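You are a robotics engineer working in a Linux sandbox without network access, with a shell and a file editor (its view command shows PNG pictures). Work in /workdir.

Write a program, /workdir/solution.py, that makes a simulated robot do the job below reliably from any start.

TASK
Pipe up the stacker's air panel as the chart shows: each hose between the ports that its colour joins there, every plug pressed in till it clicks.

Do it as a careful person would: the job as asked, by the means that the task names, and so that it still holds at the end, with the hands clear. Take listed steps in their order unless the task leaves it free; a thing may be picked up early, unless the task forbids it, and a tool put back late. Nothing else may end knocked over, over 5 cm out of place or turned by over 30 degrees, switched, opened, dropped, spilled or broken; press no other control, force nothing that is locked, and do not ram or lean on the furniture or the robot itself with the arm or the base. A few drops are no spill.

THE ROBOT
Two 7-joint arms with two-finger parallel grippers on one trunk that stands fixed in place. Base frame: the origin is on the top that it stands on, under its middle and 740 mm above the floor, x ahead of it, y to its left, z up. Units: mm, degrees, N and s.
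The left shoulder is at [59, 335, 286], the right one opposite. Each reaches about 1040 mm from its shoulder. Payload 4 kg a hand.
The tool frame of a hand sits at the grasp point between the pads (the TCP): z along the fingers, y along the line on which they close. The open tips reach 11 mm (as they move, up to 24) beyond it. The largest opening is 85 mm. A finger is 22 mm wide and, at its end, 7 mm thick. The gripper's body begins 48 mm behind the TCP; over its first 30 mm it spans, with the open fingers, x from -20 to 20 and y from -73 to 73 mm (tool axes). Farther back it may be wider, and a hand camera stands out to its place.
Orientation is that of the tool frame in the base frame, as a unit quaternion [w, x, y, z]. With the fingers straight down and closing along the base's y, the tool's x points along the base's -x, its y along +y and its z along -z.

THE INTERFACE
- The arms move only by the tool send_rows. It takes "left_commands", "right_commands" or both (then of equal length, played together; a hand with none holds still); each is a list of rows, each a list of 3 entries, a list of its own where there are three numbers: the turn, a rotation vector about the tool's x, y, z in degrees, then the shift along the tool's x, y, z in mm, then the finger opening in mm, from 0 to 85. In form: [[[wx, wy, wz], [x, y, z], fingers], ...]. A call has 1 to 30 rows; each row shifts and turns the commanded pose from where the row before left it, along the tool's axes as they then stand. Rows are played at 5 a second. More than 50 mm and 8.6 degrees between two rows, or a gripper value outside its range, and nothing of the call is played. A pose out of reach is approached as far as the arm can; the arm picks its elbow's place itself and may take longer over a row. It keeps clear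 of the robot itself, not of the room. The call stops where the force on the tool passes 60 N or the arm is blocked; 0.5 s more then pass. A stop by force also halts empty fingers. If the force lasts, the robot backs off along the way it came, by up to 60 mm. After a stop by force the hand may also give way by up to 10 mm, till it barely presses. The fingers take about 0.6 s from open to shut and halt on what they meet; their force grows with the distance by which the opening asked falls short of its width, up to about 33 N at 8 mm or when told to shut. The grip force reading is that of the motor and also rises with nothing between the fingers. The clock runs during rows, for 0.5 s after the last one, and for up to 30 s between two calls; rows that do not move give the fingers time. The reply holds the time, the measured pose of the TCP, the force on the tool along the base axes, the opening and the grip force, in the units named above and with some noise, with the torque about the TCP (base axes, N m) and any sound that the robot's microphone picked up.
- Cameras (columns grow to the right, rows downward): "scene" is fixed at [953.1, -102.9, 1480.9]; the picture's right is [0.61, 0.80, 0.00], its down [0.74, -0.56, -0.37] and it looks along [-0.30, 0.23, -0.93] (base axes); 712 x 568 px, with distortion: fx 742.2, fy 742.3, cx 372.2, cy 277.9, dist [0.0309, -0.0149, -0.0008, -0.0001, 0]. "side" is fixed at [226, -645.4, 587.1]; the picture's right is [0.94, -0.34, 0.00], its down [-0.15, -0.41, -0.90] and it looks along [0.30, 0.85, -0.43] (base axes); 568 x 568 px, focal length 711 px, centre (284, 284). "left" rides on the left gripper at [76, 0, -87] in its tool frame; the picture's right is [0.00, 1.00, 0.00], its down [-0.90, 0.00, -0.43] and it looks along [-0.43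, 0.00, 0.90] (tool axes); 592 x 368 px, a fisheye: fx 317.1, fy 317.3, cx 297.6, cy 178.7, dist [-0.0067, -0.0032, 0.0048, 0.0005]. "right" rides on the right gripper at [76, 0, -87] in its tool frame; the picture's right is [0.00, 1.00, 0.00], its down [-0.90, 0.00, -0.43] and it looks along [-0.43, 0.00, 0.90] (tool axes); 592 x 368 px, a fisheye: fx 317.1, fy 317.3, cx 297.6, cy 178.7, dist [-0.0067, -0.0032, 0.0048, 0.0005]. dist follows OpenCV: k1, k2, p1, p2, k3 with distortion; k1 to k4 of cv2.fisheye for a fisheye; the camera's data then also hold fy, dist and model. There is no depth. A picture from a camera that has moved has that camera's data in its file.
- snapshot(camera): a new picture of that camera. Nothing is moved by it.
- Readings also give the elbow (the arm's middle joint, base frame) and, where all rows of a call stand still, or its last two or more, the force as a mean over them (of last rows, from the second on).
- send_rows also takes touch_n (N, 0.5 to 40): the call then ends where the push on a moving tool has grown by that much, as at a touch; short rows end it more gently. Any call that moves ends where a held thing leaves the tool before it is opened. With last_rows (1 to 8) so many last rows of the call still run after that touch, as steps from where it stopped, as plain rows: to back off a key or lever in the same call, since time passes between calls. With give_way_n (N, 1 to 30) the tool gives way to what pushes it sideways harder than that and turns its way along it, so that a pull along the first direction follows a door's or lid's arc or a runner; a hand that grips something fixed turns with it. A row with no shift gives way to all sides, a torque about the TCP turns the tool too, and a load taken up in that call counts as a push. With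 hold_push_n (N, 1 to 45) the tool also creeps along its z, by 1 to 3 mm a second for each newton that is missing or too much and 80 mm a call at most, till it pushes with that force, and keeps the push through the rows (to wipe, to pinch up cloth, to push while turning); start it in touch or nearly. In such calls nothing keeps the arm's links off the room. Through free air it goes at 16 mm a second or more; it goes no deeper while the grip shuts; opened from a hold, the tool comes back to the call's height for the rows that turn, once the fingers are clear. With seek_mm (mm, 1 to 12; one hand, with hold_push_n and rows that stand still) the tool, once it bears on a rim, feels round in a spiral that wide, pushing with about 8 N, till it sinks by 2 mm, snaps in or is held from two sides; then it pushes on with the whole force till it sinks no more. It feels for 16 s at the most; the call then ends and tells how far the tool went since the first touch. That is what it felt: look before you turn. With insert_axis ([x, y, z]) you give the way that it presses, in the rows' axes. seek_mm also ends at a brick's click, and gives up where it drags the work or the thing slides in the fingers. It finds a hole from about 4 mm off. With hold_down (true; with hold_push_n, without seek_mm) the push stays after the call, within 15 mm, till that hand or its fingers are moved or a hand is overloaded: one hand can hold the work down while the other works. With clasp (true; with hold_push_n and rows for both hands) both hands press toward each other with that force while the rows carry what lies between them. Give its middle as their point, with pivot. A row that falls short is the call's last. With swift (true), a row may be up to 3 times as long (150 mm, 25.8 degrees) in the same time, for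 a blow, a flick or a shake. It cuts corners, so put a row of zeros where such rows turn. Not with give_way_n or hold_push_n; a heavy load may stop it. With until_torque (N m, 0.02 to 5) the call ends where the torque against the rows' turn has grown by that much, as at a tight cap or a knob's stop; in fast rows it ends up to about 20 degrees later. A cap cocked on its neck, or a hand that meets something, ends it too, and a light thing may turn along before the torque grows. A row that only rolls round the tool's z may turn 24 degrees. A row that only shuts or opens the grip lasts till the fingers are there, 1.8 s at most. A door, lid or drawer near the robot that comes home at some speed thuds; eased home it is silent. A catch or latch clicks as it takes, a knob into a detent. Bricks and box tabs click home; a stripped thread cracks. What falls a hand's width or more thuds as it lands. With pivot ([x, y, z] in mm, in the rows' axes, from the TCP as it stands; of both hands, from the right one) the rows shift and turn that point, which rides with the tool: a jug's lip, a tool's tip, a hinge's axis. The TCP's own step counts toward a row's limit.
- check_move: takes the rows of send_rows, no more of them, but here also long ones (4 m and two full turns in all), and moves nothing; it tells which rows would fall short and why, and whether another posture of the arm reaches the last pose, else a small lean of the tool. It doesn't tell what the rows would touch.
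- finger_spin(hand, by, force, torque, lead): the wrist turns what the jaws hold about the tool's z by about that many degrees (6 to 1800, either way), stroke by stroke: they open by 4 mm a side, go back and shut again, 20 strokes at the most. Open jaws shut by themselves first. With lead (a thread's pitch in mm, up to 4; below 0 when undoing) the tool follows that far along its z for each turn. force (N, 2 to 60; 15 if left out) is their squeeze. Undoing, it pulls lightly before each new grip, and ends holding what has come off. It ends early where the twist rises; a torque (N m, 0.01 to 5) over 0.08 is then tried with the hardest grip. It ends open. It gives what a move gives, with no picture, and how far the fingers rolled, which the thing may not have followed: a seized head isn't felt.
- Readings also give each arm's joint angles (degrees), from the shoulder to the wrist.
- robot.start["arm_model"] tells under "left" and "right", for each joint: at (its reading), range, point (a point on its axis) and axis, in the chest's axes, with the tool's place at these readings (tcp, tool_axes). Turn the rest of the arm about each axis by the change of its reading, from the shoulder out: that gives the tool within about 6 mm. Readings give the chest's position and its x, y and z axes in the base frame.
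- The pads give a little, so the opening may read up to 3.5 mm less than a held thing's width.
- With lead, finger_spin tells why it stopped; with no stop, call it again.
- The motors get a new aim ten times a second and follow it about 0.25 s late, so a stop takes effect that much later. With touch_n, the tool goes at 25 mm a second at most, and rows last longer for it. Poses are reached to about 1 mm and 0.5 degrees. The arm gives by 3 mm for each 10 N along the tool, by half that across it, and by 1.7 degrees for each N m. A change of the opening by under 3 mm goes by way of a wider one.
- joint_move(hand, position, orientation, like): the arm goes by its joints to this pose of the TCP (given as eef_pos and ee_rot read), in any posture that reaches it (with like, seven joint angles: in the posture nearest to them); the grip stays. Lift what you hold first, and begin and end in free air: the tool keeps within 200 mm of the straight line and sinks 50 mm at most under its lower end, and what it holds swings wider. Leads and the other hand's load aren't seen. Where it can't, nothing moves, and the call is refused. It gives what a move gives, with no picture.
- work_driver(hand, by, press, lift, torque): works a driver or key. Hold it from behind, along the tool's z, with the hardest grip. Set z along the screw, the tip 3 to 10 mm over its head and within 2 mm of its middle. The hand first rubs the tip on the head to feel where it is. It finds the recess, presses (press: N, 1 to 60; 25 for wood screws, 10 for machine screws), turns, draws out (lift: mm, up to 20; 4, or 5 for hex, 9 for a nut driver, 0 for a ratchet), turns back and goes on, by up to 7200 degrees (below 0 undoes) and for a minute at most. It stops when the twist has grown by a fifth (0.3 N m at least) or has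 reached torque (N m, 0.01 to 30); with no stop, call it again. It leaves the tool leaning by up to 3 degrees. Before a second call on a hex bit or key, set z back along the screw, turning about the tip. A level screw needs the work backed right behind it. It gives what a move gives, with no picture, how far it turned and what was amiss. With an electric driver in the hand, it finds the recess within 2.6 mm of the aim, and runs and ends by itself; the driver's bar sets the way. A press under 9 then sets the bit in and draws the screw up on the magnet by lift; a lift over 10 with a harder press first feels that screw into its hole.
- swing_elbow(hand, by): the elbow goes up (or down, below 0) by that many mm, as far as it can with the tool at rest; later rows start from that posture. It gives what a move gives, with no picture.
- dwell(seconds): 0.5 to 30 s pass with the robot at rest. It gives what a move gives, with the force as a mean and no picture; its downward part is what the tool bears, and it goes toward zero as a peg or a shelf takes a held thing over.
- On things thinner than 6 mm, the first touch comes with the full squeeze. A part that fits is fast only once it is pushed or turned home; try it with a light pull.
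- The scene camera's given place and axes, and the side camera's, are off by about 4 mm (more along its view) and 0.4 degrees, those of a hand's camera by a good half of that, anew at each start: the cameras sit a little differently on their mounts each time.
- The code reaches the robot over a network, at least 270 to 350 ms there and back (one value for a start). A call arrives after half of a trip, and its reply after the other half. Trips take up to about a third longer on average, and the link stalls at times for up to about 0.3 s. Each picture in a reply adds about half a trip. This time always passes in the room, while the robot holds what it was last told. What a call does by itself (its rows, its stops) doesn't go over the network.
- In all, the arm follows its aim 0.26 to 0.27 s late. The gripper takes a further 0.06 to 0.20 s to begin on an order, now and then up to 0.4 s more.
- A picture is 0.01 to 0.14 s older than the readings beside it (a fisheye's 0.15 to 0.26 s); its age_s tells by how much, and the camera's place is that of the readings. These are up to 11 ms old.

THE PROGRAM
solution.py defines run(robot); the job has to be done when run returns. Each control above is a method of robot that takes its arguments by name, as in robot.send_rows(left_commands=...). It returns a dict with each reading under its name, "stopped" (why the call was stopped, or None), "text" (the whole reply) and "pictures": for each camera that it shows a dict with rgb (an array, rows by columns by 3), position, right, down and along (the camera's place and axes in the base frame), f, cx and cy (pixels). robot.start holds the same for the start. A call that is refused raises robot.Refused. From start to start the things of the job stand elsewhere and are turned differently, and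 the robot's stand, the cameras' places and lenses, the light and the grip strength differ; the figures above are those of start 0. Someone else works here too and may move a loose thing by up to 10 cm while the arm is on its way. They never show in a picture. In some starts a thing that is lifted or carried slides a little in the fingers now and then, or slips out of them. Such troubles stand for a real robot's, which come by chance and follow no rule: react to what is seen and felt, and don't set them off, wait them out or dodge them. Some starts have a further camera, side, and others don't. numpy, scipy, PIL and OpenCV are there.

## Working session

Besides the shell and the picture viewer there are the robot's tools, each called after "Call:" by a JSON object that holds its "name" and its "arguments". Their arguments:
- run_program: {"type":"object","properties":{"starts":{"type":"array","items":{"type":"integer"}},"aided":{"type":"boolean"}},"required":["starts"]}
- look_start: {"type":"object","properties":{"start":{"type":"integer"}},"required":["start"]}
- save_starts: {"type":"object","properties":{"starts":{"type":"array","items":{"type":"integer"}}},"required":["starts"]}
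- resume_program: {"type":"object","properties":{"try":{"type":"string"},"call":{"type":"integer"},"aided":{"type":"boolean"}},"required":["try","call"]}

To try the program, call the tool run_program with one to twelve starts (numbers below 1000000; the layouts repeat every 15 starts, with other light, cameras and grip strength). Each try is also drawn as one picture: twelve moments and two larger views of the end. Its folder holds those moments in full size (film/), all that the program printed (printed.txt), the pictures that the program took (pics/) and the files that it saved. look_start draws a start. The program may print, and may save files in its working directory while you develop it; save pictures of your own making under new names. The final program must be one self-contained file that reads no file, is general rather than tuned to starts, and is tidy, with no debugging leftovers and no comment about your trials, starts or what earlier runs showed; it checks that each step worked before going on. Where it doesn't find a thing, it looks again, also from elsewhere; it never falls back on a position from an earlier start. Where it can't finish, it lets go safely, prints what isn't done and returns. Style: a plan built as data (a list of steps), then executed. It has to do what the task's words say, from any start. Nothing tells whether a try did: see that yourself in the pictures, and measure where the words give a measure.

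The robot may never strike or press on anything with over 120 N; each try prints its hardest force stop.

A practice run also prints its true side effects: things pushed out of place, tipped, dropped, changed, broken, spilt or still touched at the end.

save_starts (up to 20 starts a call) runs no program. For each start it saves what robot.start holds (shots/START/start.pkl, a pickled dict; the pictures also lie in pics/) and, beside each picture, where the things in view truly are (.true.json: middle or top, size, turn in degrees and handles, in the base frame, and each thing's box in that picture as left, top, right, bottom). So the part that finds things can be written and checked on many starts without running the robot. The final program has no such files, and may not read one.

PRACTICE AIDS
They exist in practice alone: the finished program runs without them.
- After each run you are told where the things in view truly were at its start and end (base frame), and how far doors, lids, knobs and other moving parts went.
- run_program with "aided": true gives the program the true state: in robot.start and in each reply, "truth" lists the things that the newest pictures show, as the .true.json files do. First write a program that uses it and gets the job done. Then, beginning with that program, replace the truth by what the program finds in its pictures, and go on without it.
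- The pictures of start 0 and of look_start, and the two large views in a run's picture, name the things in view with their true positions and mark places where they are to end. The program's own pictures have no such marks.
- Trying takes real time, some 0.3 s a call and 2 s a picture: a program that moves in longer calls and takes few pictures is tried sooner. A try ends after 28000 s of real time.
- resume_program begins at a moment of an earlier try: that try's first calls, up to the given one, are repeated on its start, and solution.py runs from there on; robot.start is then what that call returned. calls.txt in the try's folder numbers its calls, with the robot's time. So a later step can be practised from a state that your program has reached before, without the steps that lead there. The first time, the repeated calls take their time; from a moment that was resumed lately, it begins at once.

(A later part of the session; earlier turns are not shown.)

```bash
cd /workdir/dev; cat src/40_view.py src/50_plugs.py src/55_seek.py src/48_outline.py | cut -c1-220
```

```text
# ---------------------------------------------------------------- pictures

class Mount:
    """What is learnt about one camera: how it really sits, and the colour it gives the bench."""

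    def __init__(self, spread):
        self.spread = np.array(spread, float)
        self.tints = []
        self.learn(np.zeros(6))

    def learn(self, error):
        self.error, self.correction = error, small_pose(error)


class View:
    """One picture with the geometry of its camera."""

    def __init__(self, picture, mount, tool=None, opening=None):
        self.mount, self.tool, self.opening = mount, tool, opening
        u, _, v = np.linalg.svd(np.array([picture["right"], picture["down"], picture["along"]], float).T)
        self.given = Pose(np.array(picture["position"], float), u @ v)
        self.f = np.array([picture["f"], picture.get("fy", picture["f"])], float)
        self.centre = np.array([picture["cx"], picture["cy"]], float)
        self.k = np.array(picture.get("dist", np.zeros(5)), float)
        self.fisheye = picture.get("model") == "fisheye"
        rgb = np.asarray(picture["rgb"], np.float32)
        self.rgb = rgb / self._bench_colour(rgb)
        self.layers = {}
        self.free = self._past_fingers()

    def _bench_colour(self, rgb):
        pixels = rgb[::3, ::3].reshape(-1, 3) + 1
        grey = pixels.mean(1)
        pale = np.ptp(pixels, axis=1) < 0.4 * grey
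        low, high = np.percentile(grey[pale], (60, 95))
        colour = np.median(pixels[pale & (grey >= low) & (grey <= high)], 0)
        self.mount.tints.append(colour / colour.mean())
        return (np.median(self.mount.tints, 0) * colour.mean()).astype(np.float32)

    def _past_fingers(self):
        """One where the picture shows the room, zero where it shows the hand that carries the camera."""
        free = np.ones(self.rgb.shape[:2], np.float32)
        if self.tool is not None:
            h, tip = self.opening / 2, finger_reach(self.opening)
            parts = ([(11, h, tip), (11, h + 8, tip), (11, h, tip - 38), (11, h + 15, tip - 38), (11, h + 12, tip - 14)],
                     [(20, h + 2, tip - 40), (14, h + 38, tip - 48), (14, h / 2 + 56, -84), (20, 6, -84)],
                     [(30, 0, -70), (30, 30, -70), (30, 0, -80), (30, 30, -80)])
            for corners, side in itertools.product(parts, (1, -1)):
                points = self.tool.points([(x * s, y * side, z) for x, y, z in corners for s in (1, -1)])
                cv2.fillConvexPoly(free, cv2.convexHull(self.project(points).round().astype(np.int32)), 0)
        return free

    @property
    def pose(self):
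        return self.given * self.mount.correction

    def _distort(self, n):
        k, x, y = self.k, n[..., :1], n[..., 1:]
        r2 = x * x + y * y
        if self.fisheye:
            return n * (1 + r2 * (k[0] + r2 * (k[1] + r2 * (k[2] + r2 * k[3]))))
        skew = np.concatenate([2 * k[2] * x * y + k[3] * (r2 + 2 * x * x), k[2] * (r2 + 2 * y * y) + 2 * k[3] * x * y], -1)
        return n * (1 + r2 * (k[0] + r2 * (k[1] + r2 * k[4]))) + skew

    def project(self, points, pose=None):
        c = (pose or self.pose).local(points)
        if self.fisheye:
            r = np.hypot(c[..., :1], c[..., 1:2]) + 1e-9
            n = c[..., :2] / r * np.minimum(np.arctan2(r, c[..., 2:]), 1.6)
        else:
            n = np.clip(c[..., :2] / np.maximum(c[..., 2:], 1), -1.5, 1.5)
        return self._distort(n) * self.f + self.centre

    def rays(self, pixels):
        seen = (np.asarray(pixels, float) - self.centre) / self.f
        n = seen.copy()
        for _ in range(6):
            n += seen - self._distort(n)
        r = norm(n)[..., None] + 1e-9
        c = np.concatenate([n * np.sin(r) / r, np.cos(r)] if self.fisheye else [n, np.ones_like(r)], -1)
        return unit(c) @ self.pose.R.T

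    def on_level(self, pixels, z):
        """Where these pixels' rays meet the level z."""
        rays, eye = self.rays(pixels), self.pose.p
        return eye + rays * (z - eye[2]) / np.minimum(rays[..., 2:], -1e-3)

    def shows(self, points):
        return self.sample(self.free, points) > 0.99

    def sample(self, layer, points):
        """The layer's values at the places where these points show."""
        return values_at(layer, self.project(points))

    def pixel_size(self, points):
        """How many mm a pixel spans at these points."""
        return norm(points - self.given.p) / self.f[0]

    def layer(self, colour):
        """How much each pixel looks like this colour, from 0 to 1."""
        if colour not in self.layers:
            self.layers[colour] = likeness(self.rgb, colour) * self.free
        return self.layers[colour]


def values_at(layer, pixels, blend=cv2.INTER_LINEAR):
    """A layer's values at these pixels; zero outside the picture."""
    flat = pixels.astype(np.float32).reshape(-1, 2)
    values = cv2.remap(layer, np.resize(flat, (-(-len(flat) // 1024), 1024, 2)), None, blend)
    return values.reshape((-1,) + layer.shape[2:])[:len(flat)].reshape(pixels.shape[:-1] + layer.shape[2:])


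def likeness(rgb, colour):
    """For colours given as shares of the bench's colour."""
    r, g, b = np.moveaxis(rgb, -1, 0)
    top = rgb.max(-1) + 0.06
    if colour == "blue":
        return ramp((b - np.maximum(r, g)) / top, 0.10, 0.40)
    if colour == "green":
        return ramp((g - r) / top, 0.12, 0.42) * ramp((g - b) / top, 0.0, 0.10)
    if colour == "red":
        return ramp((r - np.maximum(g, b)) / top, 0.15, 0.55) * ramp((g - b) / top, 0.22, 0.12)
    if colour == "black":
        return ramp(np.log(top), -0.1, -2.1) * ramp(np.ptp(rgb, axis=-1) / top, 0.45, 0.25)
    golden = ramp((np.minimum(r, g) - b) / top, 0.12, 0.52)
    if colour == "yellow":
        return golden * ramp(g / (r + 0.01), 0.76, 0.86)
    return golden * ramp(g / (r + 0.01), 0.50, 0.62)


def contrast(colour, inside, outside):
    """How well two likenesses fit a thing of this colour against something else; a shadow is half black."""
    if colour == "black":
        return ramp(inside, 0.15, 0.35) * np.clip(5 * (inside - outside), -1, 1)
    return inside - outside


def blobs(layer, smallest, largest):
    """The middles of the patches in a layer whose area in pixels lies between these."""
    _, _, stats, middles = cv2.connectedComponentsWithStats((layer > 0.5).astype(np.uint8))
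    area = stats[1:, cv2.CC_STAT_AREA]
    return middles[1:][(area >= smallest) & (area <= largest)]


def peaks(layer, radius, least, most=60):
    """The pixels, strongest first, at which a layer shows a round patch of about this radius."""
    patch = cv2.GaussianBlur(layer, (0, 0), 0.6 * radius) - cv2.GaussianBlur(layer, (0, 0), 1.5 * radius)
    size = 2 * int(np.ceil(radius)) + 1
    rows, cols = np.nonzero((patch >= cv2.dilate(patch, np.ones((size, size), np.uint8))) & (patch > least))
    return np.stack([cols, rows], -1)[np.argsort(-patch[rows, cols])[:most]].astype(float)


# ---------------------------------------------------------------- finding the plugs

def plug_match(view, colour, middles, axes):
    """How well plugs at these places explain a picture, up to about 1; what is hidden counts for nothing."""
    sight = unit(middles - view.pose.p)
    facing = dot(sight, axes)[:, None, None]
    side = unit(np.cross(axes, sight))[:, None]
    depth = np.cross(axes[:, None], side)
    ahead = np.cross(sight[:, None], side)
    step = np.maximum(1.3, 1.1 * view.pixel_size(middles))[:, None, None]

    # Six parts of four pairs of points each, one point on the plug's colour and one off it: the sleeve's
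    # two sides, its two ends where nipple and ferrule leave them free, the hose, and the sleeve's middle.
    across, along = (v[:, None] for v in grid([-1.0, 1.0], [-9.5, -3.0, 3.0, 9.5]))
    outline, outward = [along * axes[:, None] + SLEEVE_RADIUS * across * side], [across * side]
    end, across = (v[:, None] for v in grid([-1.0, 1.0], [-0.78, -0.65, 0.65, 0.78]))
    bulge = end * np.sqrt(1 - across ** 2) * np.sign(facing)
    outline.append(end * SLEEVE_HALF * axes[:, None] + SLEEVE_RADIUS * (across * side + bulge * depth))
    outward.append(end * ahead)
    outline, outward = np.concatenate(outline, 1), np.concatenate(outward, 1)
    along, across = (v[:, None] for v in grid([-28.0, -35.0], [-1.0, 1.0]))
    hose, flank = along * axes[:, None], across * (HOSE_RADIUS + 2.5 + step) * side
    core = np.array([[-8.0], [-3.0], [3.0], [8.0]]) * axes[:, None]
    front = np.array([[21.0], [25.0], [29.0], [33.0]]) * axes[:, None]
    inside = np.concatenate([outline - step * outward, hose, core], 1)
    outside = np.concatenate([outline + step * outward, hose + flank, front], 1)
    values = view.sample(view.layer(colour) + 2 * view.free, middles[:, None] + np.stack([inside, outside]))
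    seen = (values.min(0) >= 1.999).reshape(-1, 6, 4)
    parts = (contrast(colour, *(values - 2)).reshape(-1, 6, 4) * seen).sum(-1) / 4
    share = seen.mean(-1)
    worst = np.where(share > 0.4, parts / np.maximum(share, 0.4), 1).min(-1)
    return 0.65 * parts.mean(-1) + 0.35 * worst * share.mean(-1)


def trail(view, plug):
    """How clearly a picture shows a hose that leaves the plug, from 0 to 1; what is hidden counts for half."""
    root, back = view.project(plug.at(np.array([-23.0, -24.0]))) @ [1, 1j]
    size = view.pixel_size(plug.middle)
    stretch = np.clip(abs(back - root) * size, 0.6, 1.0) / size
    lean, bend = (v[:, None] for v in grid(np.radians(np.arange(-24, 25, 8)), np.radians(np.arange(-10, 11, 2))))
    course = np.exp(1j * (np.angle(back - root) + lean + bend * np.arange(12)))
    flank = 1j * course * ((HOSE_RADIUS + 3) / size + 1)
    points = root + 5 * stretch * np.cumsum(course, 1) + np.array([0, 1, -1])[:, None, None] * flank
    values = values_at(view.layer(plug.colour) + 2 * view.free, np.stack([points.real, points.imag], -1)) - 2
    ridge = contrast(plug.colour, values[0], values[1:].max(0)).clip(0, 0.7) / 0.7
    return np.where(values.min(0) > -0.001, ridge, 0.5).mean(1).max()


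def refine(score, plug, spread):
    """The plug near this one with the highest score, which becomes its match."""
    R = frame(plug.axis, UP if plug.lying else [1, 0, 0])

    def unpack(x):
        return plug.middle + x[..., :3], unit(np.insert(np.radians(x[..., 3:]), 2, 1.0, -1) @ R.T)

    x, match = anneal(lambda x: score(*unpack(x)), np.zeros(5), spread, 8, 72)
    return Plug(plug.colour, *unpack(x), match)


def distinct(plugs, view, gap=11.0):
    """The best matching plugs first, without those that show in the same place as a better one."""
    kept = []
    for plug in sorted(plugs, key=lambda p: -p.match):
        sight = plug.middle - view.pose.p
        if all(norm(np.cross(sight, unit(other.middle - view.pose.p))) > gap for other in kept):
            kept.append(plug)
    return kept


def likeliest(view, colour, middles, axes, most):
    """Those of these plugs that a picture bears out best."""
    match = plug_match(view, colour, middles, axes)
    plugs = distinct([Plug(colour, middles[i], axes[i], match[i]) for i in np.argsort(-match)[:600]], view)[:5 * most]
    return sorted(plugs, key=lambda plug: -plug.match - 0.6 * trail(view, plug))[:most]


def spot_lying(view, colour, allowed, most=3):
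    """The plugs that seem to lie flat on the bench in a picture, at allowed places."""
    size = abs(view.pose.p[2]) / view.f[0] * 1.15
    middles = view.on_level(peaks(view.layer(colour), SLEEVE_RADIUS / size, 0.06, 150), SLEEVE_RADIUS)
    middles = middles[allowed(middles)]
    if not len(middles):
        return []
    index, yaw, along = grid(np.arange(len(middles)), np.arange(0, 360, 15), [-4, 0, 4])
    plugs = likeliest(view, colour, middles[index] + along[:, None] * heading(yaw), heading(yaw), most)
    return [refine(functools.partial(plug_match, view, colour), plug, [3, 3, 1e-6, 1e-6, 8]) for plug in plugs]


def leaning(*rings):
    """Axes in rings round the downward one, each ring given by its angle from that and its number of axes."""
    return np.concatenate([heading(np.arange(n) * 360 / n) * np.sin(np.radians(angle)) - UP * np.cos(np.radians(angle))
                           for angle, n in rings])


def spot_anywhere(view, colour, allowed, most=3):
    """The plugs, at any height and slope, that a picture seems to show at allowed places."""
    middles = []
    for radius in (7, 11, 17):
        places = view.pose.p + view.rays(peaks(view.layer(colour), radius, 0.06, 300))[:, None] * np.geomspace(95, 460, 13)[:, None]
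        middles.append(places[allowed(places)][:250])
    middles = np.concatenate(middles)
    if not len(middles):
        return []
    axes = leaning((0, 1), (18, 6), (42, 10), (66, 14), (90, 20), (118, 12), (150, 6))
    i, j = grid(np.arange(len(middles)), np.arange(len(axes)))
    return [refine(functools.partial(plug_match, view, colour), plug, [5, 5, 5, 14, 14])
            for plug in likeliest(view, colour, middles[i], axes[j], most)]


def spot(view, colour, room, allowed):
    """The plugs that a hand's picture shows at allowed places, measured, the clearest first."""
    guesses = spot_lying(view, colour, allowed) + spot_anywhere(view, colour, allowed)
    plugs = [settle([view], plug, room) for plug in guesses if plug.match > 0.35]
    return distinct([plug for plug in plugs if allowed(plug.middle[None])[0]], view)


def settle(views, plug, room):
    """Measures a plug; as lying flat on the bench or the plate unless the pictures tell otherwise."""
    eye = views[-1].pose.p
    sight = unit(plug.middle - eye)
    best = measure(views, plug)
    if len(views) == 1:
        mirrored = Plug(plug.colour, best.middle, best.axis - 2 * (best.axis @ sight) * sight)
        best = min(best, measure(views, mirrored), key=lambda fit: fit.misfit + 25 * fit.axis[2] ** 2 * (1 - fit.axis[2] ** 2))
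    if best.middle[2] < 35 and sight[2] < -0.2:
        level = SLEEVE_RADIUS + min(room.ground(best.middle), PANEL_BLOCKS[0, 4])
        middle = best.middle + (len(views) == 1) * sight * (level - best.middle[2]) / sight[2]
        flat = measure(views, Plug(plug.colour, middle, unit(best.axis - sight * best.axis[2] / sight[2])), level)
        if flat.misfit < best.misfit + 18:
            return flat
    return best


def follow_up(view, known, fresh, room):
    """A known plug measured anew with one more picture, in which these plugs were spotted; None if it isn't there."""
    sight = view.pose.p - known.middle
    views = [old for old in known.views if angle_between(old.pose.p - known.middle, sight) > 15][-2:] + [view]
    starts = [known] + [plug for plug in fresh if norm(plug.middle - known.middle) < 25]
    fits = [fit for fit in (settle(views, start, room) for start in starts) if fit.agreed]
    if not fits and certain(known) and any(norm(np.cross(plug.middle - known.middle, unit(sight))) < 4 for plug in starts[1:]):
        return replace(known, views=views)
    return min(fits, key=lambda fit: fit.misfit, default=None)


def certain(plug):
    """Whether a plug is known well enough to reach for it: seen lying flat, or from two sides."""
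    sights = np.array([view.pose.p - plug.middle for view in plug.views]).reshape(-1, 3)
    spread = angle_between(sights[:, None], sights).max(initial=0)
    return plug.match > CLEAR_MATCH and (spread > 28 or plug.flat and norm(sights).min() < 330)


# ---------------------------------------------------------------- seeking a plug among look-alikes, in several pictures at once

SURFACE = np.array(  # on sleeve, ferrule and hose: radius, angle from the side that faces the camera, place along the plug
    [(SLEEVE_RADIUS, angle, along) for angle in (-50, 50, 0) for along in (-11, -4.5, 2.5, 9)]
    + [(5, 0, -17.5), (5, 0, -21), (HOSE_RADIUS, 0, -25.5), (HOSE_RADIUS, 0, -29)], float)


def pattern_match(view, colour, middles, axes):
    """How well a picture shows an even sleeve, a bright ferrule and a hose at these places: up to 1, and 0 if hidden."""
    axes, eye = axes[:, None], unit(view.pose.p - middles)[:, None]
    side = unit(np.cross(axes, eye))
    near, gap = np.cross(side, axes), 1.1 + 1.2 * view.pixel_size(middles)[:, None, None]
    radius, angle, along = SURFACE.T[..., None]
    tail = np.array([[-28.0], [-34.0]]) * axes
    parts = [along * axes + radius * (np.cos(np.radians(angle)) * near + np.sin(np.radians(angle)) * side),
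             along[:8] * axes + np.sign(angle[:8]) * (SLEEVE_RADIUS + gap) * side,
             SLEEVE_HALF * axes + SLEEVE_RADIUS * near + gap * np.cross(eye, side),
             tail, tail + (HOSE_RADIUS + gap) * side, tail - (HOSE_RADIUS + gap) * side]
    values = view.sample(view.layer(colour) + 2 * view.free, middles[:, None] + np.concatenate(parts, 1)) - 2
    sleeve, ferrule, root, beside, beyond, hose, left, right = np.split(values, [12, 14, 16, 24, 25, 27, 29], 1)
    level = np.median(sleeve, 1)[:, None]
    signs = [ramp(sleeve, 0.25, 0.55) - ramp(np.abs(sleeve - level), 0, 0.25), ramp(sleeve[:, :8] - beside, 0, 0.25),
             0.2 * ramp(sleeve[:, 11:] - beyond, 0, 0.25), 0.5 * ramp(level - ferrule, 0.05, 0.4),
             0.5 * ramp(root - ferrule[:, 1:], 0.05, 0.4), 0.6 * (ramp(hose - np.maximum(left, right), 0.03, 0.3) - ramp(hose, 0.5, 0.2))]
    return (values.min(1) > -0.001) * np.maximum(-0.33, (sum(sign.mean(1) for sign in signs) - 2) / 1.8)


def hose_ends(view, colour):
    """How much each pixel looks like the place where a hose enters a bright ferrule with a sleeve behind it."""
    if (colour, "ends") not in view.layers:
        padded, best = np.pad(view.layer(colour), 50), np.zeros_like(view.free)
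        for scale, angle in zip(*grid([0.8, 1.15, 1.65, 2.3], np.radians(np.arange(0, 360, 15)))):
            places = scale * np.exp(1j * angle) * np.array([-3.5, -8, -12, -9 + 6j, -9 - 6j, 2.5, 14 + 4j, 14 - 4j, 19])
            values = [padded[50 + y:, 50 + x:][:best.shape[0], :best.shape[1]] for x, y in np.rint([places.real, places.imag]).astype(int).T]
            hose, sleeve = np.min(values[:3], 0), np.min(values[6:], 0)
            ridge = np.minimum(2 * hose - values[3] - values[4], 3 * (hose - np.maximum(values[3], values[4])) + 0.25)
            best = np.maximum(best, np.minimum(np.minimum(hose, sleeve) - values[5], ridge))
        view.layers[colour, "ends"] = cv2.dilate(ramp(best, 0.05, 0.4), np.ones((3, 3), np.uint8))
    return view.layers[colour, "ends"]


def spot_upright(view, colour, middle):
    """A plug that hangs or stands about an arch's span from this place, or None."""
    def score(middles, axes):
        return plug_match(view, colour, middles, axes) + pattern_match(view, colour, middles, axes)

    azimuth, span, height = grid(np.arange(0, 360, 2), np.arange(55, 126, 5), np.arange(-24, 25, 4))
    middles = middle + span[:, None] * heading(azimuth) + height[:, None] * UP
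    middles = middles[np.argsort(-view.sample(hose_ends(view, colour), middles + ROOT_LENGTH * UP)
                                 - view.sample(view.layer(colour), middles))[:3000]]
    scores = score(middles, np.tile(-UP, (len(middles), 1)))
    guesses = distinct([Plug(colour, middles[i], -UP, scores[i]) for i in np.argsort(-scores)[:300]], view)[:5]
    plug = max((refine(score, guess, [3, 3, 3, 8, 8]) for guess in guesses), key=lambda plug: plug.match)
    return plug if plug.match > 1.15 else None


def seek(views, anchor, allowed):
    """The loose plug near this seated one that the pictures together speak for most, with those that bear it out; or None."""
    colour, span = anchor.colour, np.arange(-170, 171, 2.5)

    def matches(middles, axes):
        return np.array([pattern_match(view, colour, middles, axes)
                         * (norm(np.cross(anchor.middle - middles, unit(middles - view.pose.p))) > 9) for view in views])

    def score(middles, axes):
        return matches(middles, axes).sum(0)

    ends = np.stack(grid(span + anchor.middle[0], span + anchor.middle[1], np.arange(6, 125, 2.5)), -1)
    ends = ends[norm(ends - anchor.root) > 12]
    ends = ends[np.argsort(-sum(view.sample(hose_ends(view, colour), ends) for view in views))[:1500]]
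    axes = leaning((0, 1), (14, 6), (28, 12), (44, 14), (62, 14), (85, 16))
    middles = ends[:, None] + (ROOT_LENGTH - 1) * axes
    i, j = np.nonzero(allowed(middles))
    guesses = [Plug(colour, middles[i[k], j[k]], axes[j[k]]) for k in np.argsort(-score(middles[i, j], axes[j]))[:200]] if len(i) else []
    plugs = sorted((refine(score, guess, [3, 3, 3, 8, 8]) for guess in apart(guesses, 9)[:8]), key=lambda plug: -plug.match)
    if not plugs or plugs[0].match < 1:
        return None
    plug, rival = plugs[0], max((other.match for other in plugs if norm(other.middle - plugs[0].middle) > 12), default=0)
    plug.views = [view for view, match in zip(views, matches(plug.middle[None], plug.axis[None])[:, 0]) if match > 0.3]
    plug.match = min(1, 0.45 + 0.3 * (plug.match - max(rival, 0.9)))
    fit = measure(plug.views, plug) if len(plug.views) > 1 else plug
    if norm(fit.middle - plug.middle) < 5 and angle_between(fit.axis, plug.axis) < 8:
        plug.middle, plug.axis = (plug.middle + fit.middle) / 2, unit(plug.axis + fit.axis)
    return plug


# ---------------------------------------------------------------- measuring a plug by the outline of its sleeve

SIDE_POINTS = grid([-1.0, 1.0], np.linspace(-10.5, 10.5, 8))             # side, place along the sleeve
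END_POINTS = grid([-1.0, 1.0], np.radians([-60, -49, -38, 38, 49, 60]))  # end, angle round its rim
RIM_RADIUS, RIM_HALF = 7.85, 12.75                                       # a sleeve's size as its rounded edges show it
EDGE_NOISE, VIEW_SHIFT, VIEW_BLOOM = 0.3, 0.7, 0.2                       # pixels, mm, pixels


def outline(view, middles, axes, nudge=0.0):
    """The pixels of points on the outlines of sleeves; nudge slides the points along the outline."""
    middles, axes = middles[..., None, :], axes[..., None, :]
    eye = view.pose.p - middles
    height = dot(eye, axes)[..., None]
    near, share = unit(eye - height * axes), RIM_RADIUS / np.maximum(norm(eye - height * axes)[..., None], 9)
    across = np.cross(axes, near)
    side, along = (v[:, None] for v in SIDE_POINTS)
    sides = (along + nudge) * axes + RIM_RADIUS * (side * np.sqrt(1 - share ** 2) * across + share * near)
    end, angle = END_POINTS[0][:, None], END_POINTS[1][:, None] + nudge / RIM_RADIUS
    bulge = np.where(end * height > RIM_HALF, -1, 1)
    ends = end * RIM_HALF * axes + RIM_RADIUS * (np.sin(angle) * across + bulge * np.cos(angle) * near)
    return view.project(middles + np.concatenate([sides, ends], -2))


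def find_edges(view, colour, middle, axis, reach):
    """Seeks the sleeve's edge across its outline: the pixels, the normals, which are found and which are in sight."""
    pixels = outline(view, middle, axis)
    normals = unit(outline(view, middle, axis, 0.3) - pixels)[:, ::-1] * [1, -1]
    normals *= np.sign(dot(normals, pixels - view.project(middle)))[:, None]
    t = np.arange(-reach - 3, reach + 3.01, 0.25)
    lines = pixels[:, None] + t[:, None] * normals[:, None]
    rgb, like = values_at(view.rgb, lines, cv2.INTER_CUBIC), values_at(view.layer(colour), lines)
    slope = norm(np.roll(rgb, 2, 1) - np.roll(rgb, -2, 1))
    leaves = contrast(colour, np.roll(like, 7, 1), np.roll(like, -7, 1))
    best = (slope / (rgb.max(-1) + 0.3) * leaves.clip(0) * np.exp(-0.5 * (t / reach) ** 2) * (np.abs(t) <= reach)).argmax(1)
    rows = np.arange(len(best))
    weight = (slope - 0.5 * slope[rows, best, None]).clip(1e-9) * (np.abs(t - t[best, None]) < 1.6)
    offset = weight @ t / weight.sum(1)
    free = values_at(view.free, lines)
    in_sight = free[:, np.abs(t) <= 3].min(1) > 0.99
    return pixels + offset[:, None] * normals, normals, in_sight & (leaves[rows, best] > 0.25), in_sight


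def measure(views, plug, level=None):
    """Fits a plug to its edges in the pictures, as lying flat with its middle at a level if one is given.

    Each picture may be a little shifted and blurred on its own.
    """
    base = frame(plug.axis, UP if plug.lying else [1, 0, 0])
    x = np.zeros(5 + 3 * len(views))
    spread = np.array([30, 30, 30, 40, 40] + [VIEW_SHIFT, VIEW_SHIFT, VIEW_BLOOM] * len(views))
    steps = np.vstack([np.zeros(len(x)), 0.02 * np.eye(len(x))])

    def unpack(x):
        own = x[..., 5:].reshape(x.shape[:-1] + (-1, 3))
        middle = plug.middle + x[..., :3]
        axis = unit(np.insert(np.radians(x[..., 3:5]), 2, 1.0, -1) @ base.T)
        return middle, axis, [(middle + own[..., i, :2] @ view.pose.R[:, :2].T, own[..., i, 2:]) for i, view in enumerate(views)]

    for reach in (6.0, 4.0, 2.5, 2.0):
        _, axis, seen = unpack(x)
        edges = [find_edges(view, plug.colour, place, axis, reach) for view, (place, _) in zip(views, seen)]
        found = np.concatenate([edge[2] for edge in edges])
        for _ in range(4):
            middle, axis, seen = unpack(x + steps)
            misses = np.hstack([dot(outline(view, place, axis) - pixels, normals) + bloom
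                                for view, (place, bloom), (pixels, normals, _, _) in zip(views, seen, edges)]) / EDGE_NOISE
            beliefs = (x + steps) / spread
            if level is not None:
                beliefs = np.column_stack([beliefs, (middle[:, 2] - level) / 0.6, np.degrees(axis[:, 2]) / 1.0])
            trust = found / np.sqrt(1 + (misses[0] / reach) ** 2)
            terms = np.hstack([misses * trust, beliefs])
            J = (terms[1:] - terms[0]) / 0.02
            x = x - np.linalg.solve(J @ J.T + 0.02 * np.eye(len(x)), J @ terms[0])
    in_sight = np.array([edge[3] for edge in edges])
    errors = np.where(found, np.abs(misses[0]), 99).reshape(in_sight.shape)
    middle, axis, seen = unpack(x)
    fit = Plug(plug.colour, middle, axis, views=list(views), flat=level is not None)
    fit.misfit = (4 * np.log1p((np.minimum(errors, 5) / 2) ** 2) * in_sight).sum() + (beliefs[0] ** 2).sum()
    agreement = ((errors < 3) & in_sight).sum(1) / np.maximum(in_sight.sum(1), 14)
    matches = agreement * [plug_match(view, plug.colour, place[None], axis[None])[0] * (0.4 + 0.6 * trail(view, fit))
                           for view, (place, _) in zip(views, seen)]
    fit.match = matches.max() + 0.25 * np.sort([0, *matches])[-2]
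    fit.agreed = agreement.min() > 0.5 and matches.min() > 0.2
    return fit
```

```bash
cd /workdir/dev; cat src/57_trace.py; sed -n 232,252p src/70_plan.py; cat lg.py t60.py; cat ed1.py; cat build.sh
```

```text
# ---------------------------------------------------------------- following a hose through the pictures

STRIDES = 32


def hose_signs(views, colour, points, courses):
    """How much the pictures speak for a hose that passes these points on these courses, or against it."""
    signs = 0
    for view in views:
        across = np.cross(courses, unit(points - view.pose.p))
        flank = unit(across) * (HOSE_RADIUS + 2.5 + 1.2 * view.pixel_size(points))[:, None]
        values = view.sample(view.layer(colour) + 2 * view.free, points + np.multiply.outer([-0.2, 0.2, -1.2, 1.2], flank)) - 2
        ridge = ramp(contrast(colour, values[:2].max(0), values[2:].max(0)), 0.05, 0.5)
        signs = signs + (values.min(0) > -0.001) * (ridge - 0.3) * norm(across) * ramp(view.pixel_size(points), 5, 1)
    return signs


def feel_along(views, plug, usual, trust, flat):
    """The likeliest ways of a hose from a plug, a stride for each of its usual places, with their last courses and scores."""
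    paths, courses, scores, stride = plug.root[None, None], -plug.axis[None], np.zeros(1), HOSE_LENGTH / STRIDES
    for place in usual:
        old = np.resize(np.arange(len(paths)), 7000)
        bends = RNG.standard_normal((len(old), 3)) * RNG.uniform(0.05, 0.4, (len(old), 1)) * [1, 1, 0.3 if flat else 1]
        new = unit(courses[old] + bends)
        ends = paths[old, -1] + stride * new
        totals = (scores[old] + hose_signs(views, plug.colour, ends - 0.3 * stride * new, new)
                  - trust * ramp(norm(ends - place), 0, 110) ** 1.5 - (angle_between(new, courses[old]) / 42) ** 2
                  - 3 * ramp(ends[:, 2], 2, -6) - 0.8 * flat * ramp(ends[:, 2], 5, 25))
        order = np.argsort(-totals)
        cells = np.rint(np.hstack([ends / 3.5, new / 0.2]))[order] @ 601.0 ** np.array([3, 2, 1, 0.66, 0.33, 0])
        keep = order[np.sort(np.unique(cells, return_index=True)[1])[:500]]
        paths, courses, scores = np.hstack([paths[old[keep]], ends[keep, None]]), new[keep], totals[keep]
    return paths, courses, scores


def trace_hose(views, hose):
    """Notes the path on which the pictures show a hose, followed from each of its plugs that is known."""
    if len(hose.plugs) == 2:
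        usual = evenly(usual_curve(*hose.plugs), STRIDES + 1)
        (near, forth, gains), (far, back, more) = (feel_along(views, plug, way[1:STRIDES // 2 + 1], 0.8, not hose.seated)
                                                   for plug, way in zip(hose.plugs, [usual, usual[::-1]]))
        gaps = far[:, -1] - near[:, None, -1]
        scores = gains[:, None] + more - norm(gaps) / 5 - 1.5 * (1 + forth @ back.T)
        i, j = np.unravel_index(scores.argmax(), scores.shape)
        shares = np.linspace(0, 1, STRIDES // 2 + 1)[:, None] ** 3 / 2
        hose.path = evenly(np.vstack([near[i] + shares * gaps[i, j], (far[j] - shares * gaps[i, j])[-2::-1]]))
    elif hose.loose:
        hose.path = evenly(feel_along(views, hose.loose[0], np.zeros((STRIDES, 3)), 0, True)[0][0])


def crossings(views, hose, others):
    """Where the pictures show a hose cut in two by one of these that lies on it, as pairs of a colour and a place."""
    if hose.traced is None:
        return []
    points, found = evenly(hose.traced, 300), []
    strip = points[:, None] + np.arange(-8, 9)[:, None] * unit(np.cross(np.gradient(points, axis=0), UP))[:, None]
    sharpness = np.array([view.shows(strip).all(1) / view.pixel_size(points) for view in views])

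    def along(colour):
        return np.array([view.sample(view.layer(colour), strip) for view in views])[sharpness.argmax(0), np.arange(len(points))]

    whole = np.zeros(len(points), bool)
    own = (along(hose.colour) > 0.45) | (sharpness.max(0) == 0)[:, None]
    for _, first, _, length, _ in cv2.connectedComponentsWithStats(own.astype(np.uint8), connectivity=4)[2][1:]:
        whole[first + 9 * (first > 0):max(0, first + length - 9 * (first + length < len(points)))] = True
    for other in others:
        over = (along(other.colour)[:, 5:-5] > 0.7).sum(1) > 2
        found += [(other.colour, point) for point in points[over & ~whole]]
    return found


    def carry_costs(self, a, b, clouds):
        """The costs of bringing that partner to seat b, by (what is in the way, where it lands, hand, tilt, roll, new roll)."""
        share, out = np.array([0.2, 0.5, 0.8]), (b.middle - a.middle) * [1, 1, 0]
        swing = wrap(bearing(out) - ROLLS[::2])[:, None]
        places = (ARCH_SPAN + share * (norm(out) - ARCH_SPAN))[:, None] * heading(ROLLS[::2, None] + share * swing)
        twist = wrap(ROLLS - ROLLS[:, None] - swing[..., None])
        passed = ROLLS[:, None] + np.multiply.outer(share ** HASTES[:, None], swing[..., None] + twist)
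        _, station, landing, _, _ = np.indices(passed.shape, sparse=True)
        passed = np.rint(passed / ROLLS[1]).astype(int) % len(ROLLS)
        held = a.frames(ROLLS) * grip_pose(TILTS[:, None], grip_depth(a))
        costs = []
        for cloud in [Cloud(), *clouds]:
            height = max(130, cloud.hurdle(a.middle, b.middle) + HURDLE_GAPS[0])
            tools = held.shifted(places[:, :, None, None] + (height - a.middle[2]) * UP)
            cost = snag_cost(cloud.clearance(tools)) + [self.stretch_cost(hand, tools, 0) for hand in HANDS]
            costs.append(np.float32(cost.clip(0, 60))[:, landing, station, :, passed].max(1).min(0).transpose(0, 3, 4, 1, 2))
        strains = strain(swing[..., None], twist, wrap(ROLLS - ROLLS[::2, None] - 180)[..., None])
        return np.float32([costs[0] + strains[:, None, None]] + [cost - costs[0] for cost in costs[1:]])

    def tables(self, hose, clouds):
        """By first port: the costs of seating the first plug, of taking, carrying and seating the second, and of waiting.
import sys,re
run=sys.argv[1]; a,b=int(sys.argv[2]),int(sys.argv[3]); n=0; full=len(sys.argv)>4
for l in open(f'/workdir/runs/{run}/log.txt'):
    m=re.match(r'\s+#(\d+)',l)
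    if m: n=int(m.group(1))
    if a<=n<=b:
        l=re.sub(r' t=\d+ cpu \d+ real \d+| cpu \d+|\.0\b','',l.strip())
        l=re.sub(r'the force on the tool changed by as much.*','TOUCH',l); l=re.sub(r'it sank and bears.*','SANK',l)
        l=re.sub(r'stopped.*: |; the commanded pose.*| \(the readings.*','',l); l=re.sub(r'\(look<|<fit|<execute','',l); l=re.sub(r'\s+',' ',l).replace('[ ','[').replace(' ]',']')
        if not full:
            if l.startswith('route'): continue
            l=re.sub(r' q\[[^]]*\]','',l)
            if ' dq ' in l: l=re.sub(r' F\[[^]]*\]','',l)
        print(l[:230])
from t32 import *
from fake import Fake
def job_at(run,n):
    V=load(run,lambda d:d['n']==n); v=V[0]; s=int(run.split('start')[1])
    f=Fake(s%15); f.start={**f.start,**v.now}; f.now=f.start
    j=Job(f); r=room_of(v); j.room.panel,j.room.chart,j.room.hoses=r.panel,r.chart,r.hoses
    for c,p in dict(blue=['AIR','P'],green=['A','OUT'],yellow=['B','IN'],red=['C','DOWN'],black=['D','UP']).items(): j.room.hoses[c].ports=p
    room=j.room
    room.claim(room.panel.points([(x, y, 0) for x in PANEL_BLOCKS[0, :2] for y in PANEL_BLOCKS[0, 2:4]]))
    room.claim(room.chart.points([[-CHART_HALF_WIDTH, 0, 0], [CHART_HALF_WIDTH, 0, 0]]))
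    for h in room.hoses.values():
        if len(h.plugs)==2: room.claim(h.beads()[:,:3])
    return j,v
if __name__=='__main__':
  for run,n in [('013_start30',35),('013_start30',50),('013_start30',67)]:
    j,v=job_at(run,n); P=j.planner; hose=j.room.hoses['black']; P.pauses={'black':('D','red')}
    print(n,[(p.middle,p.axis,round(p.match,2)) for p in hose.plugs])
    j.pilot.take_stock(carried='black'); pr=P.outlook(hose); picks,ch=P.pick_costs(hose); se=P.seating_costs(pr)
    print(' picks',picks[:,0]); print(' seat',se.min((0,4))[:,0])
    for plug in hose.plugs:
        tools=plug.frames(0*TILTS)*grip_pose(TILTS,7.0)
        print('  hard',P.hard_cost(tools),'reach',P.reach_costs(tools)[0],'spare',j.rig.arms['left'].spare(tools),'side',hose.side(plug))
    o=P.first_plug(hose,False); print(' ->',o and o.cost)
import re
def sub(f,a,b,n=1):
    p='/workdir/dev/src/'+f.removesuffix('.py')+'.py'; s=open(p).read(); assert s.count(a)>=1,(f,a[:60]); assert n==0 or s.count(a)==n,(f,a[:60],s.count(a)); open(p,'w').write(s.replace(a,b))
def between(f,a,b,new):
    p='/workdir/dev/src/'+f.removesuffix('.py')+'.py'; s=open(p).read(); i=s.index(a); j=s.index(b,i) if b else len(s); open(p,'w').write(s[:i]+new+s[j:])
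#!/bin/bash
cd /workdir/dev
if [ "$1" = final ]; then cat src/*.py > ../solution.py; else cat src/*.py log.py $1 > ../solution.py; fi
python3 -m py_compile ../solution.py && wc -l ../solution.py; date
```

```bash
cd /workdir/dev; export OMP_NUM_THREADS=1 OPENBLAS_NUM_THREADS=1; grep -n "fit the\|Not done\|All hoses" ../runs/017_start100/log.txt ../runs/017_start101/log.txt ../runs/017_start95/log.txt | cut -c1-200; python3 lg.py 017_start101 395 470 | cut -c1-200 | head -150
```

```text
../runs/017_start100/log.txt:453:!! fit the green hose: carrying the green plug failed: stopped in row 19 (left hand): the force on the tool changed by as much as was asked; the commanded pose now lie
../runs/017_start100/log.txt:476:!! fit the green hose: carrying the green plug failed: stopped in row 19 (left hand): the force on the tool changed by as much as was asked; the commanded pose now lie
../runs/017_start100/log.txt:499:!! fit the green hose: carrying the green plug failed: stopped in row 19 (left hand): the force on the tool changed by as much as was asked; the commanded pose now lie
../runs/017_start100/log.txt:524:!! fit the green hose: carrying the green plug failed: stopped in row 19 (left hand): the force on the tool changed by as much as was asked; the commanded pose now lie
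../runs/017_start100/log.txt:548:!! fit the green hose: carrying the green plug failed: stopped in row 19 (left hand): the force on the tool changed by as much as was asked; the commanded pose now lie
../runs/017_start100/log.txt:569:!! fit the green hose: the fingers closed to 0 mm, not on the green plug
../runs/017_start100/log.txt:679:!! fit the green hose: the fingers met something on their way to the green plug
../runs/017_start100/log.txt:778:!! fit the green hose: carrying the green plug failed: stopped in row 11 (left hand): the force on the tool changed by as much as was asked; the commanded pose now lie
../runs/017_start100/log.txt:817:!! fit the green hose: the fingers closed to 0 mm, not on the green plug
../runs/017_start100/log.txt:853:!! fit the green hose: the green hose isn't where it was
../runs/017_start100/log.txt:871:!! fit the green hose: the green hose isn't where it was
../runs/017_start100/log.txt:893:!! fit the green hose: the fingers met something on their way to the green plug
../runs/017_start100/log.txt:927:!! fit the blue hose: the fingers closed to 0 mm, not on the blue plug
../runs/017_start101/log.txt:167:!! fit the red hose: the left arm was stopped on its way: stopped (left hand): the force on the tool passed its limit at 65 N (the readings are from after the stop); t
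../runs/017_start101/log.txt:372:!! fit the black hose: carrying the black plug failed: stopped in row 26 (left hand): the force on the tool changed by as much as was asked; the commanded pose now lie
../runs/017_start101/log.txt:408:!! fit the black hose: the fingers met something on their way to the black plug
../runs/017_start101/log.txt:458:!! fit the black hose: carrying the black plug failed: stopped in row 23 (left hand): the force on the tool changed by as much as was asked; the commanded pose now lie
../runs/017_start101/log.txt:513:!! fit the black hose: the fingers met something on their way to the black plug
../runs/017_start101/log.txt:571:!! fit the black hose: carrying the black plug failed: stopped in row 29 (left hand): the force on the tool changed by as much as was asked; the commanded pose now lie
../runs/017_start101/log.txt:624:!! fit the black hose: carrying the black plug failed: stopped in row 24 (left hand): the force on the tool changed by as much as was asked; the commanded pose now lie
../runs/017_start101/log.txt:804:!! fit the green hose: the fingers met something on their way to the green plug
../runs/017_start101/log.txt:892:!! fit the green hose: the other end of the green hose doesn't hang free
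../runs/017_start101/log.txt:994:!! fit the green hose: the other end of the green hose doesn't hang free
../runs/017_start101/log.txt:1131:!! fit the green hose: the left arm was stopped on its way: stopped (left hand): the arm was blocked (upper arm on something outside); the commanded pose is now the m
../runs/017_start101/log.txt:1182:!! fit the green hose: carrying the green plug failed: stopped in row 13 (left hand): the arm was blocked (upper arm on something outside); the commanded pose is now 
../runs/017_start101/log.txt:1249:!! fit the green hose: the fingers closed to 0 mm, not on the green plug
../runs/017_start95/log.txt:256:!! fit the red hose: no loose red plug can be made out
../runs/017_start95/log.txt:273:!! fit the black hose: the fingers closed to 0 mm, not on the black plug
../runs/017_start95/log.txt:312:!! fit the black hose: carrying the black plug failed: it left the fingers
../runs/017_start95/log.txt:391:!! fit the black hose: the fingers met something on their way to the black plug
../runs/017_start95/log.txt:486:!! fit the black hose: the other end of the black hose doesn't hang free
../runs/017_start95/log.txt:565:!! fit the black hose: the other end of the black hose doesn't hang free
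../runs/017_start95/log.txt:603:!! fit the black hose: the fingers closed to 6 mm, not on the black plug
../runs/017_start95/log.txt:686:!! fit the yellow hose: the fingers closed to 0 mm, not on the yellow plug
../runs/017_start95/log.txt:785:!! fit the green hose: something hangs on the green hose
../runs/017_start95/log.txt:910:!! fit the green hose: the fingers closed to 5 mm, not on the green plug
#395 r rows 0 p[451. -509.5 400.] F[-0.1 -0.1 0.1] w85
txt stops so far: 1, the hardest at 65 N
#396 r rows 0 p[451. -509.5 400.] F[0. 0.1 -0.] w85
txt stops so far: 1, the hardest at 65 N
#397 r rows 0 p[451. -509.5 400.] F[0.1 -0.1 -0.1] w85
txt stops so far: 1, the hardest at 65 N
#398 r rows 0 p[451. -509.5 400.] F[0.1 0.1 -0.1] w85
txt stops so far: 1, the hardest at 65 N
#399 r rows 0 p[451. -509.5 400.] F[0.1 -0. -0.1] w85
txt stops so far: 1, the hardest at 65 N
#400 r rows 0 p[451. -509.5 400.] F[-0.1 0.3 0.1] w85
txt stops so far: 1, the hardest at 65 N
weigh 0.44
#401 l rows 17 p[592.5 306. 100.9] F[-0.5 0.2 0.1] w16.1
txt stops so far: 1, the hardest at 65 N
#402 look left partner<g) true [([590, 323, 82], -165, 2), ([624, 328, 74], -166, 29)]
in-hand err (n,y,a) [-0.6 -0.4 1.8] tilt believed 0 true 2
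partner None true rel [34.3 5.6 -11.3] az 9
#403 l rows 17 p[594.8 305.4 297.5] F[-0.3 -0.3 -0.9] w16.1
txt stops so far: 1, the hardest at 65 N
miss [2.1 -0.8 0.2] 0.2deg
!! fit the green hose: the other end of the green hose doesn't hang free
#404 l rows 1 p[594.6 305.2 297.] F[0. -0.1 -0.5] w16.1
txt stops so far: 1, the hardest at 65 N
#405 l dq 5 p[502.8 270.3 423.6] w15.8
txt stops so far: 1, the hardest at 65 N
#406 l dq 3 p[546. 208.4 343.5] w15.8
txt stops so far: 1, the hardest at 65 N
#407 l rows 28 p[435.1 161.4 40.1] F[0.5 -0.5 -0.8] w15.8
txt stops so far: 1, the hardest at 65 N
miss [-2.2 1. 1.5] 0.5deg
#408 l rows 4 touch=5 p[438.5 160.1 25.1] F[-1.1 0.4 2.8] w15.8
txt stops so far: 1, the hardest at 65 N
#409 l rows 1 p[438.7 160.1 23.8] F[-0.1 0.2 0.6] w48.3
txt stops so far: 1, the hardest at 65 N
#410 l rows 7 touch=7 p[397.8 119.3 63.6] F[-0.2 -0.2 0.5] w48.3
txt stops so far: 1, the hardest at 65 N
== fit green 2
#411 look left refresh<g) true [([452, 173, 9], -47, 93), ([376, 206, 8], 2, 90)]
refresh [449.6 172.4 8.2] ax[73 69 0] m0.85 v1f err[-1.4 0.4 -0.8] tilt 90/93 | [375.8 204.1 7.9] ax[-3 100 -1] m0.51 v1f err[-0.3 -0.4 -0.1] tilt 90/90
#412 l dq 2 p[508.1 127.2 167.9] w48.3
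txt stops so far: 1, the hardest at 65 N
#413 l dq 3 p[413.2 187.6 87.3] w48.3
txt stops so far: 1, the hardest at 65 N
#414 look left look_at<look_anew) true [([452, 173, 9], -47, 93), ([376, 206, 8], 2, 90)]
refresh [449.4 171.8 8.6] ax[73 68 2] m1.16 v2f err[-1.5 -0.1 -0.3] tilt 89/93 | [376. 203.2 7.8] ax[-3 100 0] m1.05 v2f err[-0.1 -1.3 -0.2] tilt 90/90
#415 look scene (scene<follow<locate) true [([452, 173, 9], -47, 93), ([376, 206, 8], 2, 90)]
first_plug green left cost 22.1 tilt 35 plug [-250.7 -8.1 8.6] x-from 178 -> A from -120 bend -102 top 390 91deg
#416 l rows 1 p[413.5 187.4 87.3] F[-0.1 0.2 -0.2] w31.7
txt stops so far: 1, the hardest at 65 N
#417 l dq 0 p[349.3 172.6 113.5] w31.7
txt stops so far: 1, the hardest at 65 N
#418 l dq 2 p[408.8 133.3 83.] w31.7
txt stops so far: 1, the hardest at 65 N
#419 look left refresh<g) true [([452, 173, 9], -47, 93), ([376, 206, 8], 2, 90)]
refresh [449.4 172. 8.6] ax[73 68 3] m1.23 v3f err[-1.5 0. -0.4] tilt 88/93 | [375.8 203.5 7.8] ax[-3 100 1] m1.06 v3f err[-0.2 -1. -0.2] tilt 90/90
#420 l rows 7 touch=12 p[429.6 154.2 44.4] F[-0.5 -0.6 0.4] w31.7
txt stops so far: 1, the hardest at 65 N
#421 l rows 6 touch=6 p[439.3 161.6 26.9] F[1.5 -0.1 -0.3] w31.7
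txt stops so far: 1, the hardest at 65 N
#422 l rows 1 p[439.1 161.9 27.] F[-0.2 0.3 -0.1] w15.7
txt stops so far: 1, the hardest at 65 N
#423 l rows 27 p[439.7 161.7 407.6] F[0. 0.2 -0.1] w15.7
txt stops so far: 1, the hardest at 65 N
refused joint_move was refus from [61 9 13 89 35 84 -96] to [37 59 41 44 17 107 71] w15.7 p[439.7 161.7 407.6] -> [594.2 304.6 295.4]
#425 l dq 3 p[530.7 230. 362.8] w15.7
txt stops so far: 1, the hardest at 65 N
#426 l dq 3 p[594.3 304. 295.] w15.7
txt stops so far: 1, the hardest at 65 N
#427 r rows 0 p[451. -509.5 400.] F[-0.1 0.1 -0.] w85
txt stops so far: 1, the hardest at 65 N
#428 look left partner<g) true [([590, 322, 279], -155, 2), ([614, 337, 271], -149, 26)]
in-hand err (n,y,a) [0.5 -0.4 0.7] tilt believed 0 true 2
partner None true rel [24.5 14.8 -10.1] az 31
#429 r rows 0 p[451. -509.5 400.] F[-0.2 0. 0.2] w85
txt stops so far: 1, the hardest at 65 N
#430 look left partner<g) true [([590, 322, 279], -155, 2), ([614, 337, 271], -149, 26)]
in-hand err (n,y,a) [0.5 -0.4 0.7] tilt believed 0 true 2
partner None true rel [24.5 14.8 -10.1] az 31
turn True A from -125 bend -102 finish 3.6
#431 l rows 1 p[594.3 304.2 295.1] F[-0. 0. -0.5] w15.7
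txt stops so far: 1, the hardest at 65 N
#432 l dq 1 p[593.1 303.7 295.1] w15.7
txt stops so far: 1, the hardest at 65 N
#433 r rows 0 p[451. -509.5 400.] F[0. -0.1 -0.1] w85
txt stops so far: 1, the hardest at 65 N
#434 look left partner<g) true [([590, 322, 279], -160, 2), ([615, 335, 270], -154, 26)]
in-hand err (n,y,a) [0.4 -0.2 0.7] tilt believed 0 true 2
partner None true rel [25.2 12.7 -11.2] az 27
#435 r rows 0 p[451. -509.5 400.] F[-0.1 -0.1 -0.1] w85
txt stops so far: 1, the hardest at 65 N
#436 look left partner<g) true [([590, 322, 279], -160, 2), ([615, 335, 270], -154, 26)]
in-hand err (n,y,a) [0.4 -0.2 0.7] tilt believed 0 true 2
partner None true rel [25.2 12.7 -11.2] az 27
turn False A from -125 bend -102 finish 3.6
#437 r rows 0 p[451. -509.5 400.] F[0.1 -0.2 0.1] w85
txt stops so far: 1, the hardest at 65 N
#438 r rows 0 p[451. -509.5 400.] F[0. 0.2 0.1] w85
txt stops so far: 1, the hardest at 65 N
#439 r rows 0 p[451. -509.5 400.] F[0. 0.1 -0.] w85
txt stops so far: 1, the hardest at 65 N
#440 r rows 0 p[451. -509.5 400.] F[-0. 0.4 -0.2] w85
txt stops so far: 1, the hardest at 65 N
#441 r rows 0 p[451. -509.5 400.] F[-0.2 -0.1 -0.3] w85
txt stops so far: 1, the hardest at 65 N
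#442 r rows 0 p[451. -509.5 400.] F[0. 0.1 -0.1] w85
txt stops so far: 1, the hardest at 65 N
#443 r rows 0 p[451. -509.5 400.] F[-0. 0. -0.2] w85
txt stops so far: 1, the hardest at 65 N
#444 r rows 0 p[451. -509.5 400.] F[0.3 0.1 0.1] w85
txt stops so far: 1, the hardest at 65 N
weigh 0.44
#445 l rows 17 p[591.4 304.5 99.9] F[0.4 0.5 0.] w15.7
txt stops so far: 1, the hardest at 65 N
#446 look left partner<g) true [([588, 323, 83], -160, 2), ([614, 335, 74], -154, 25)]
in-hand err (n,y,a) [0.1 0.2 1.6] tilt believed 0 true 2
partner None true rel [25.8 11.9 -12.1] az 25
#447 l rows 17 p[594.6 305.2 294.9] F[0.9 0.1 -0.9] w15.7
txt stops so far: 1, the hardest at 65 N
miss [1.5 1.4 -0.2] 0.4deg
!! fit the green hose: the other end of the green hose doesn't hang free
#448 l rows 1 p[594.6 305.1 294.4] F[-0.3 -0. -0.4] w15.7
txt stops so far: 1, the hardest at 65 N
refused joint_move was refus from [40 56 42 52 18 100 73] to [75 0 33 109 25 95 -136] w15.7 p[594.6 305.1 294.4] -> [281.7 299.2 345.9]
#450 l dq 1 p[435.4 265.2 357.8] w15.7
txt stops so far: 1, the hardest at 65 N
#451 l dq 0 p[282. 299. 345.9] w15.7
txt stops so far: 1, the hardest at 65 N
#452 l rows 28 p[239.5 188. 38.9] F[0. -0.2 -0.1] w15.7
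txt stops so far: 1, the hardest at 65 N
miss [0.1 -0.2 -2.] 0.2deg
#453 l rows 4 touch=5 p[240.1 188.6 27.8] F[-0.3 -0.2 -0.9] w15.7
txt stops so far: 1, the hardest at 65 N
#454 l rows 1 p[240. 188.6 28.] F[-0.2 -0.1 0.] w48.3
txt stops so far: 1, the hardest at 65 N
#455 l rows 7 touch=7 p[239.9 147.8 85.7] F[-0.2 0.4 0.4] w48.3
txt stops so far: 1, the hardest at 65 N
== fit green 2
#456 look left refresh<g) true [([237, 207, 9], -5, 95), ([190, 199, 8], 35, 90)]
refresh [236.3 205.3 7.8] ax[7 100 2] m0.88 v1f err[-0.6 -0.2 -1.2] tilt 89/95 | [190.7 197.6 7.9] ax[-57 82 0] m0.72 v1f err[-0.2 -0.2 -0.1] tilt 90/90
#457 look scene (scene<follow<locate) true [([237, 207, 9], -5, 95), ([190, 199, 8], 35, 90)]
first_plug green left cost 22.6 tilt 55 plug [-377.8 166.1 7.8] x-from -139 -> A from -120 bend -102 top 209 27deg
#458 l rows 1 p[239.9 148.3 85.4] F[-0. -0.4 0.1] w31.5
txt stops so far: 1, the hardest at 65 N
#459 l dq 1 p[244.2 -27.8 218.2] w31.5
txt stops so far: 1, the hardest at 65 N
#460 l dq 2 p[309.8 -250.1 256.4] w31.5
txt stops so far: 1, the hardest at 65 N
#461 l dq 3 p[287.7 78.5 151.8] w31.5
txt stops so far: 1, the hardest at 65 N
```

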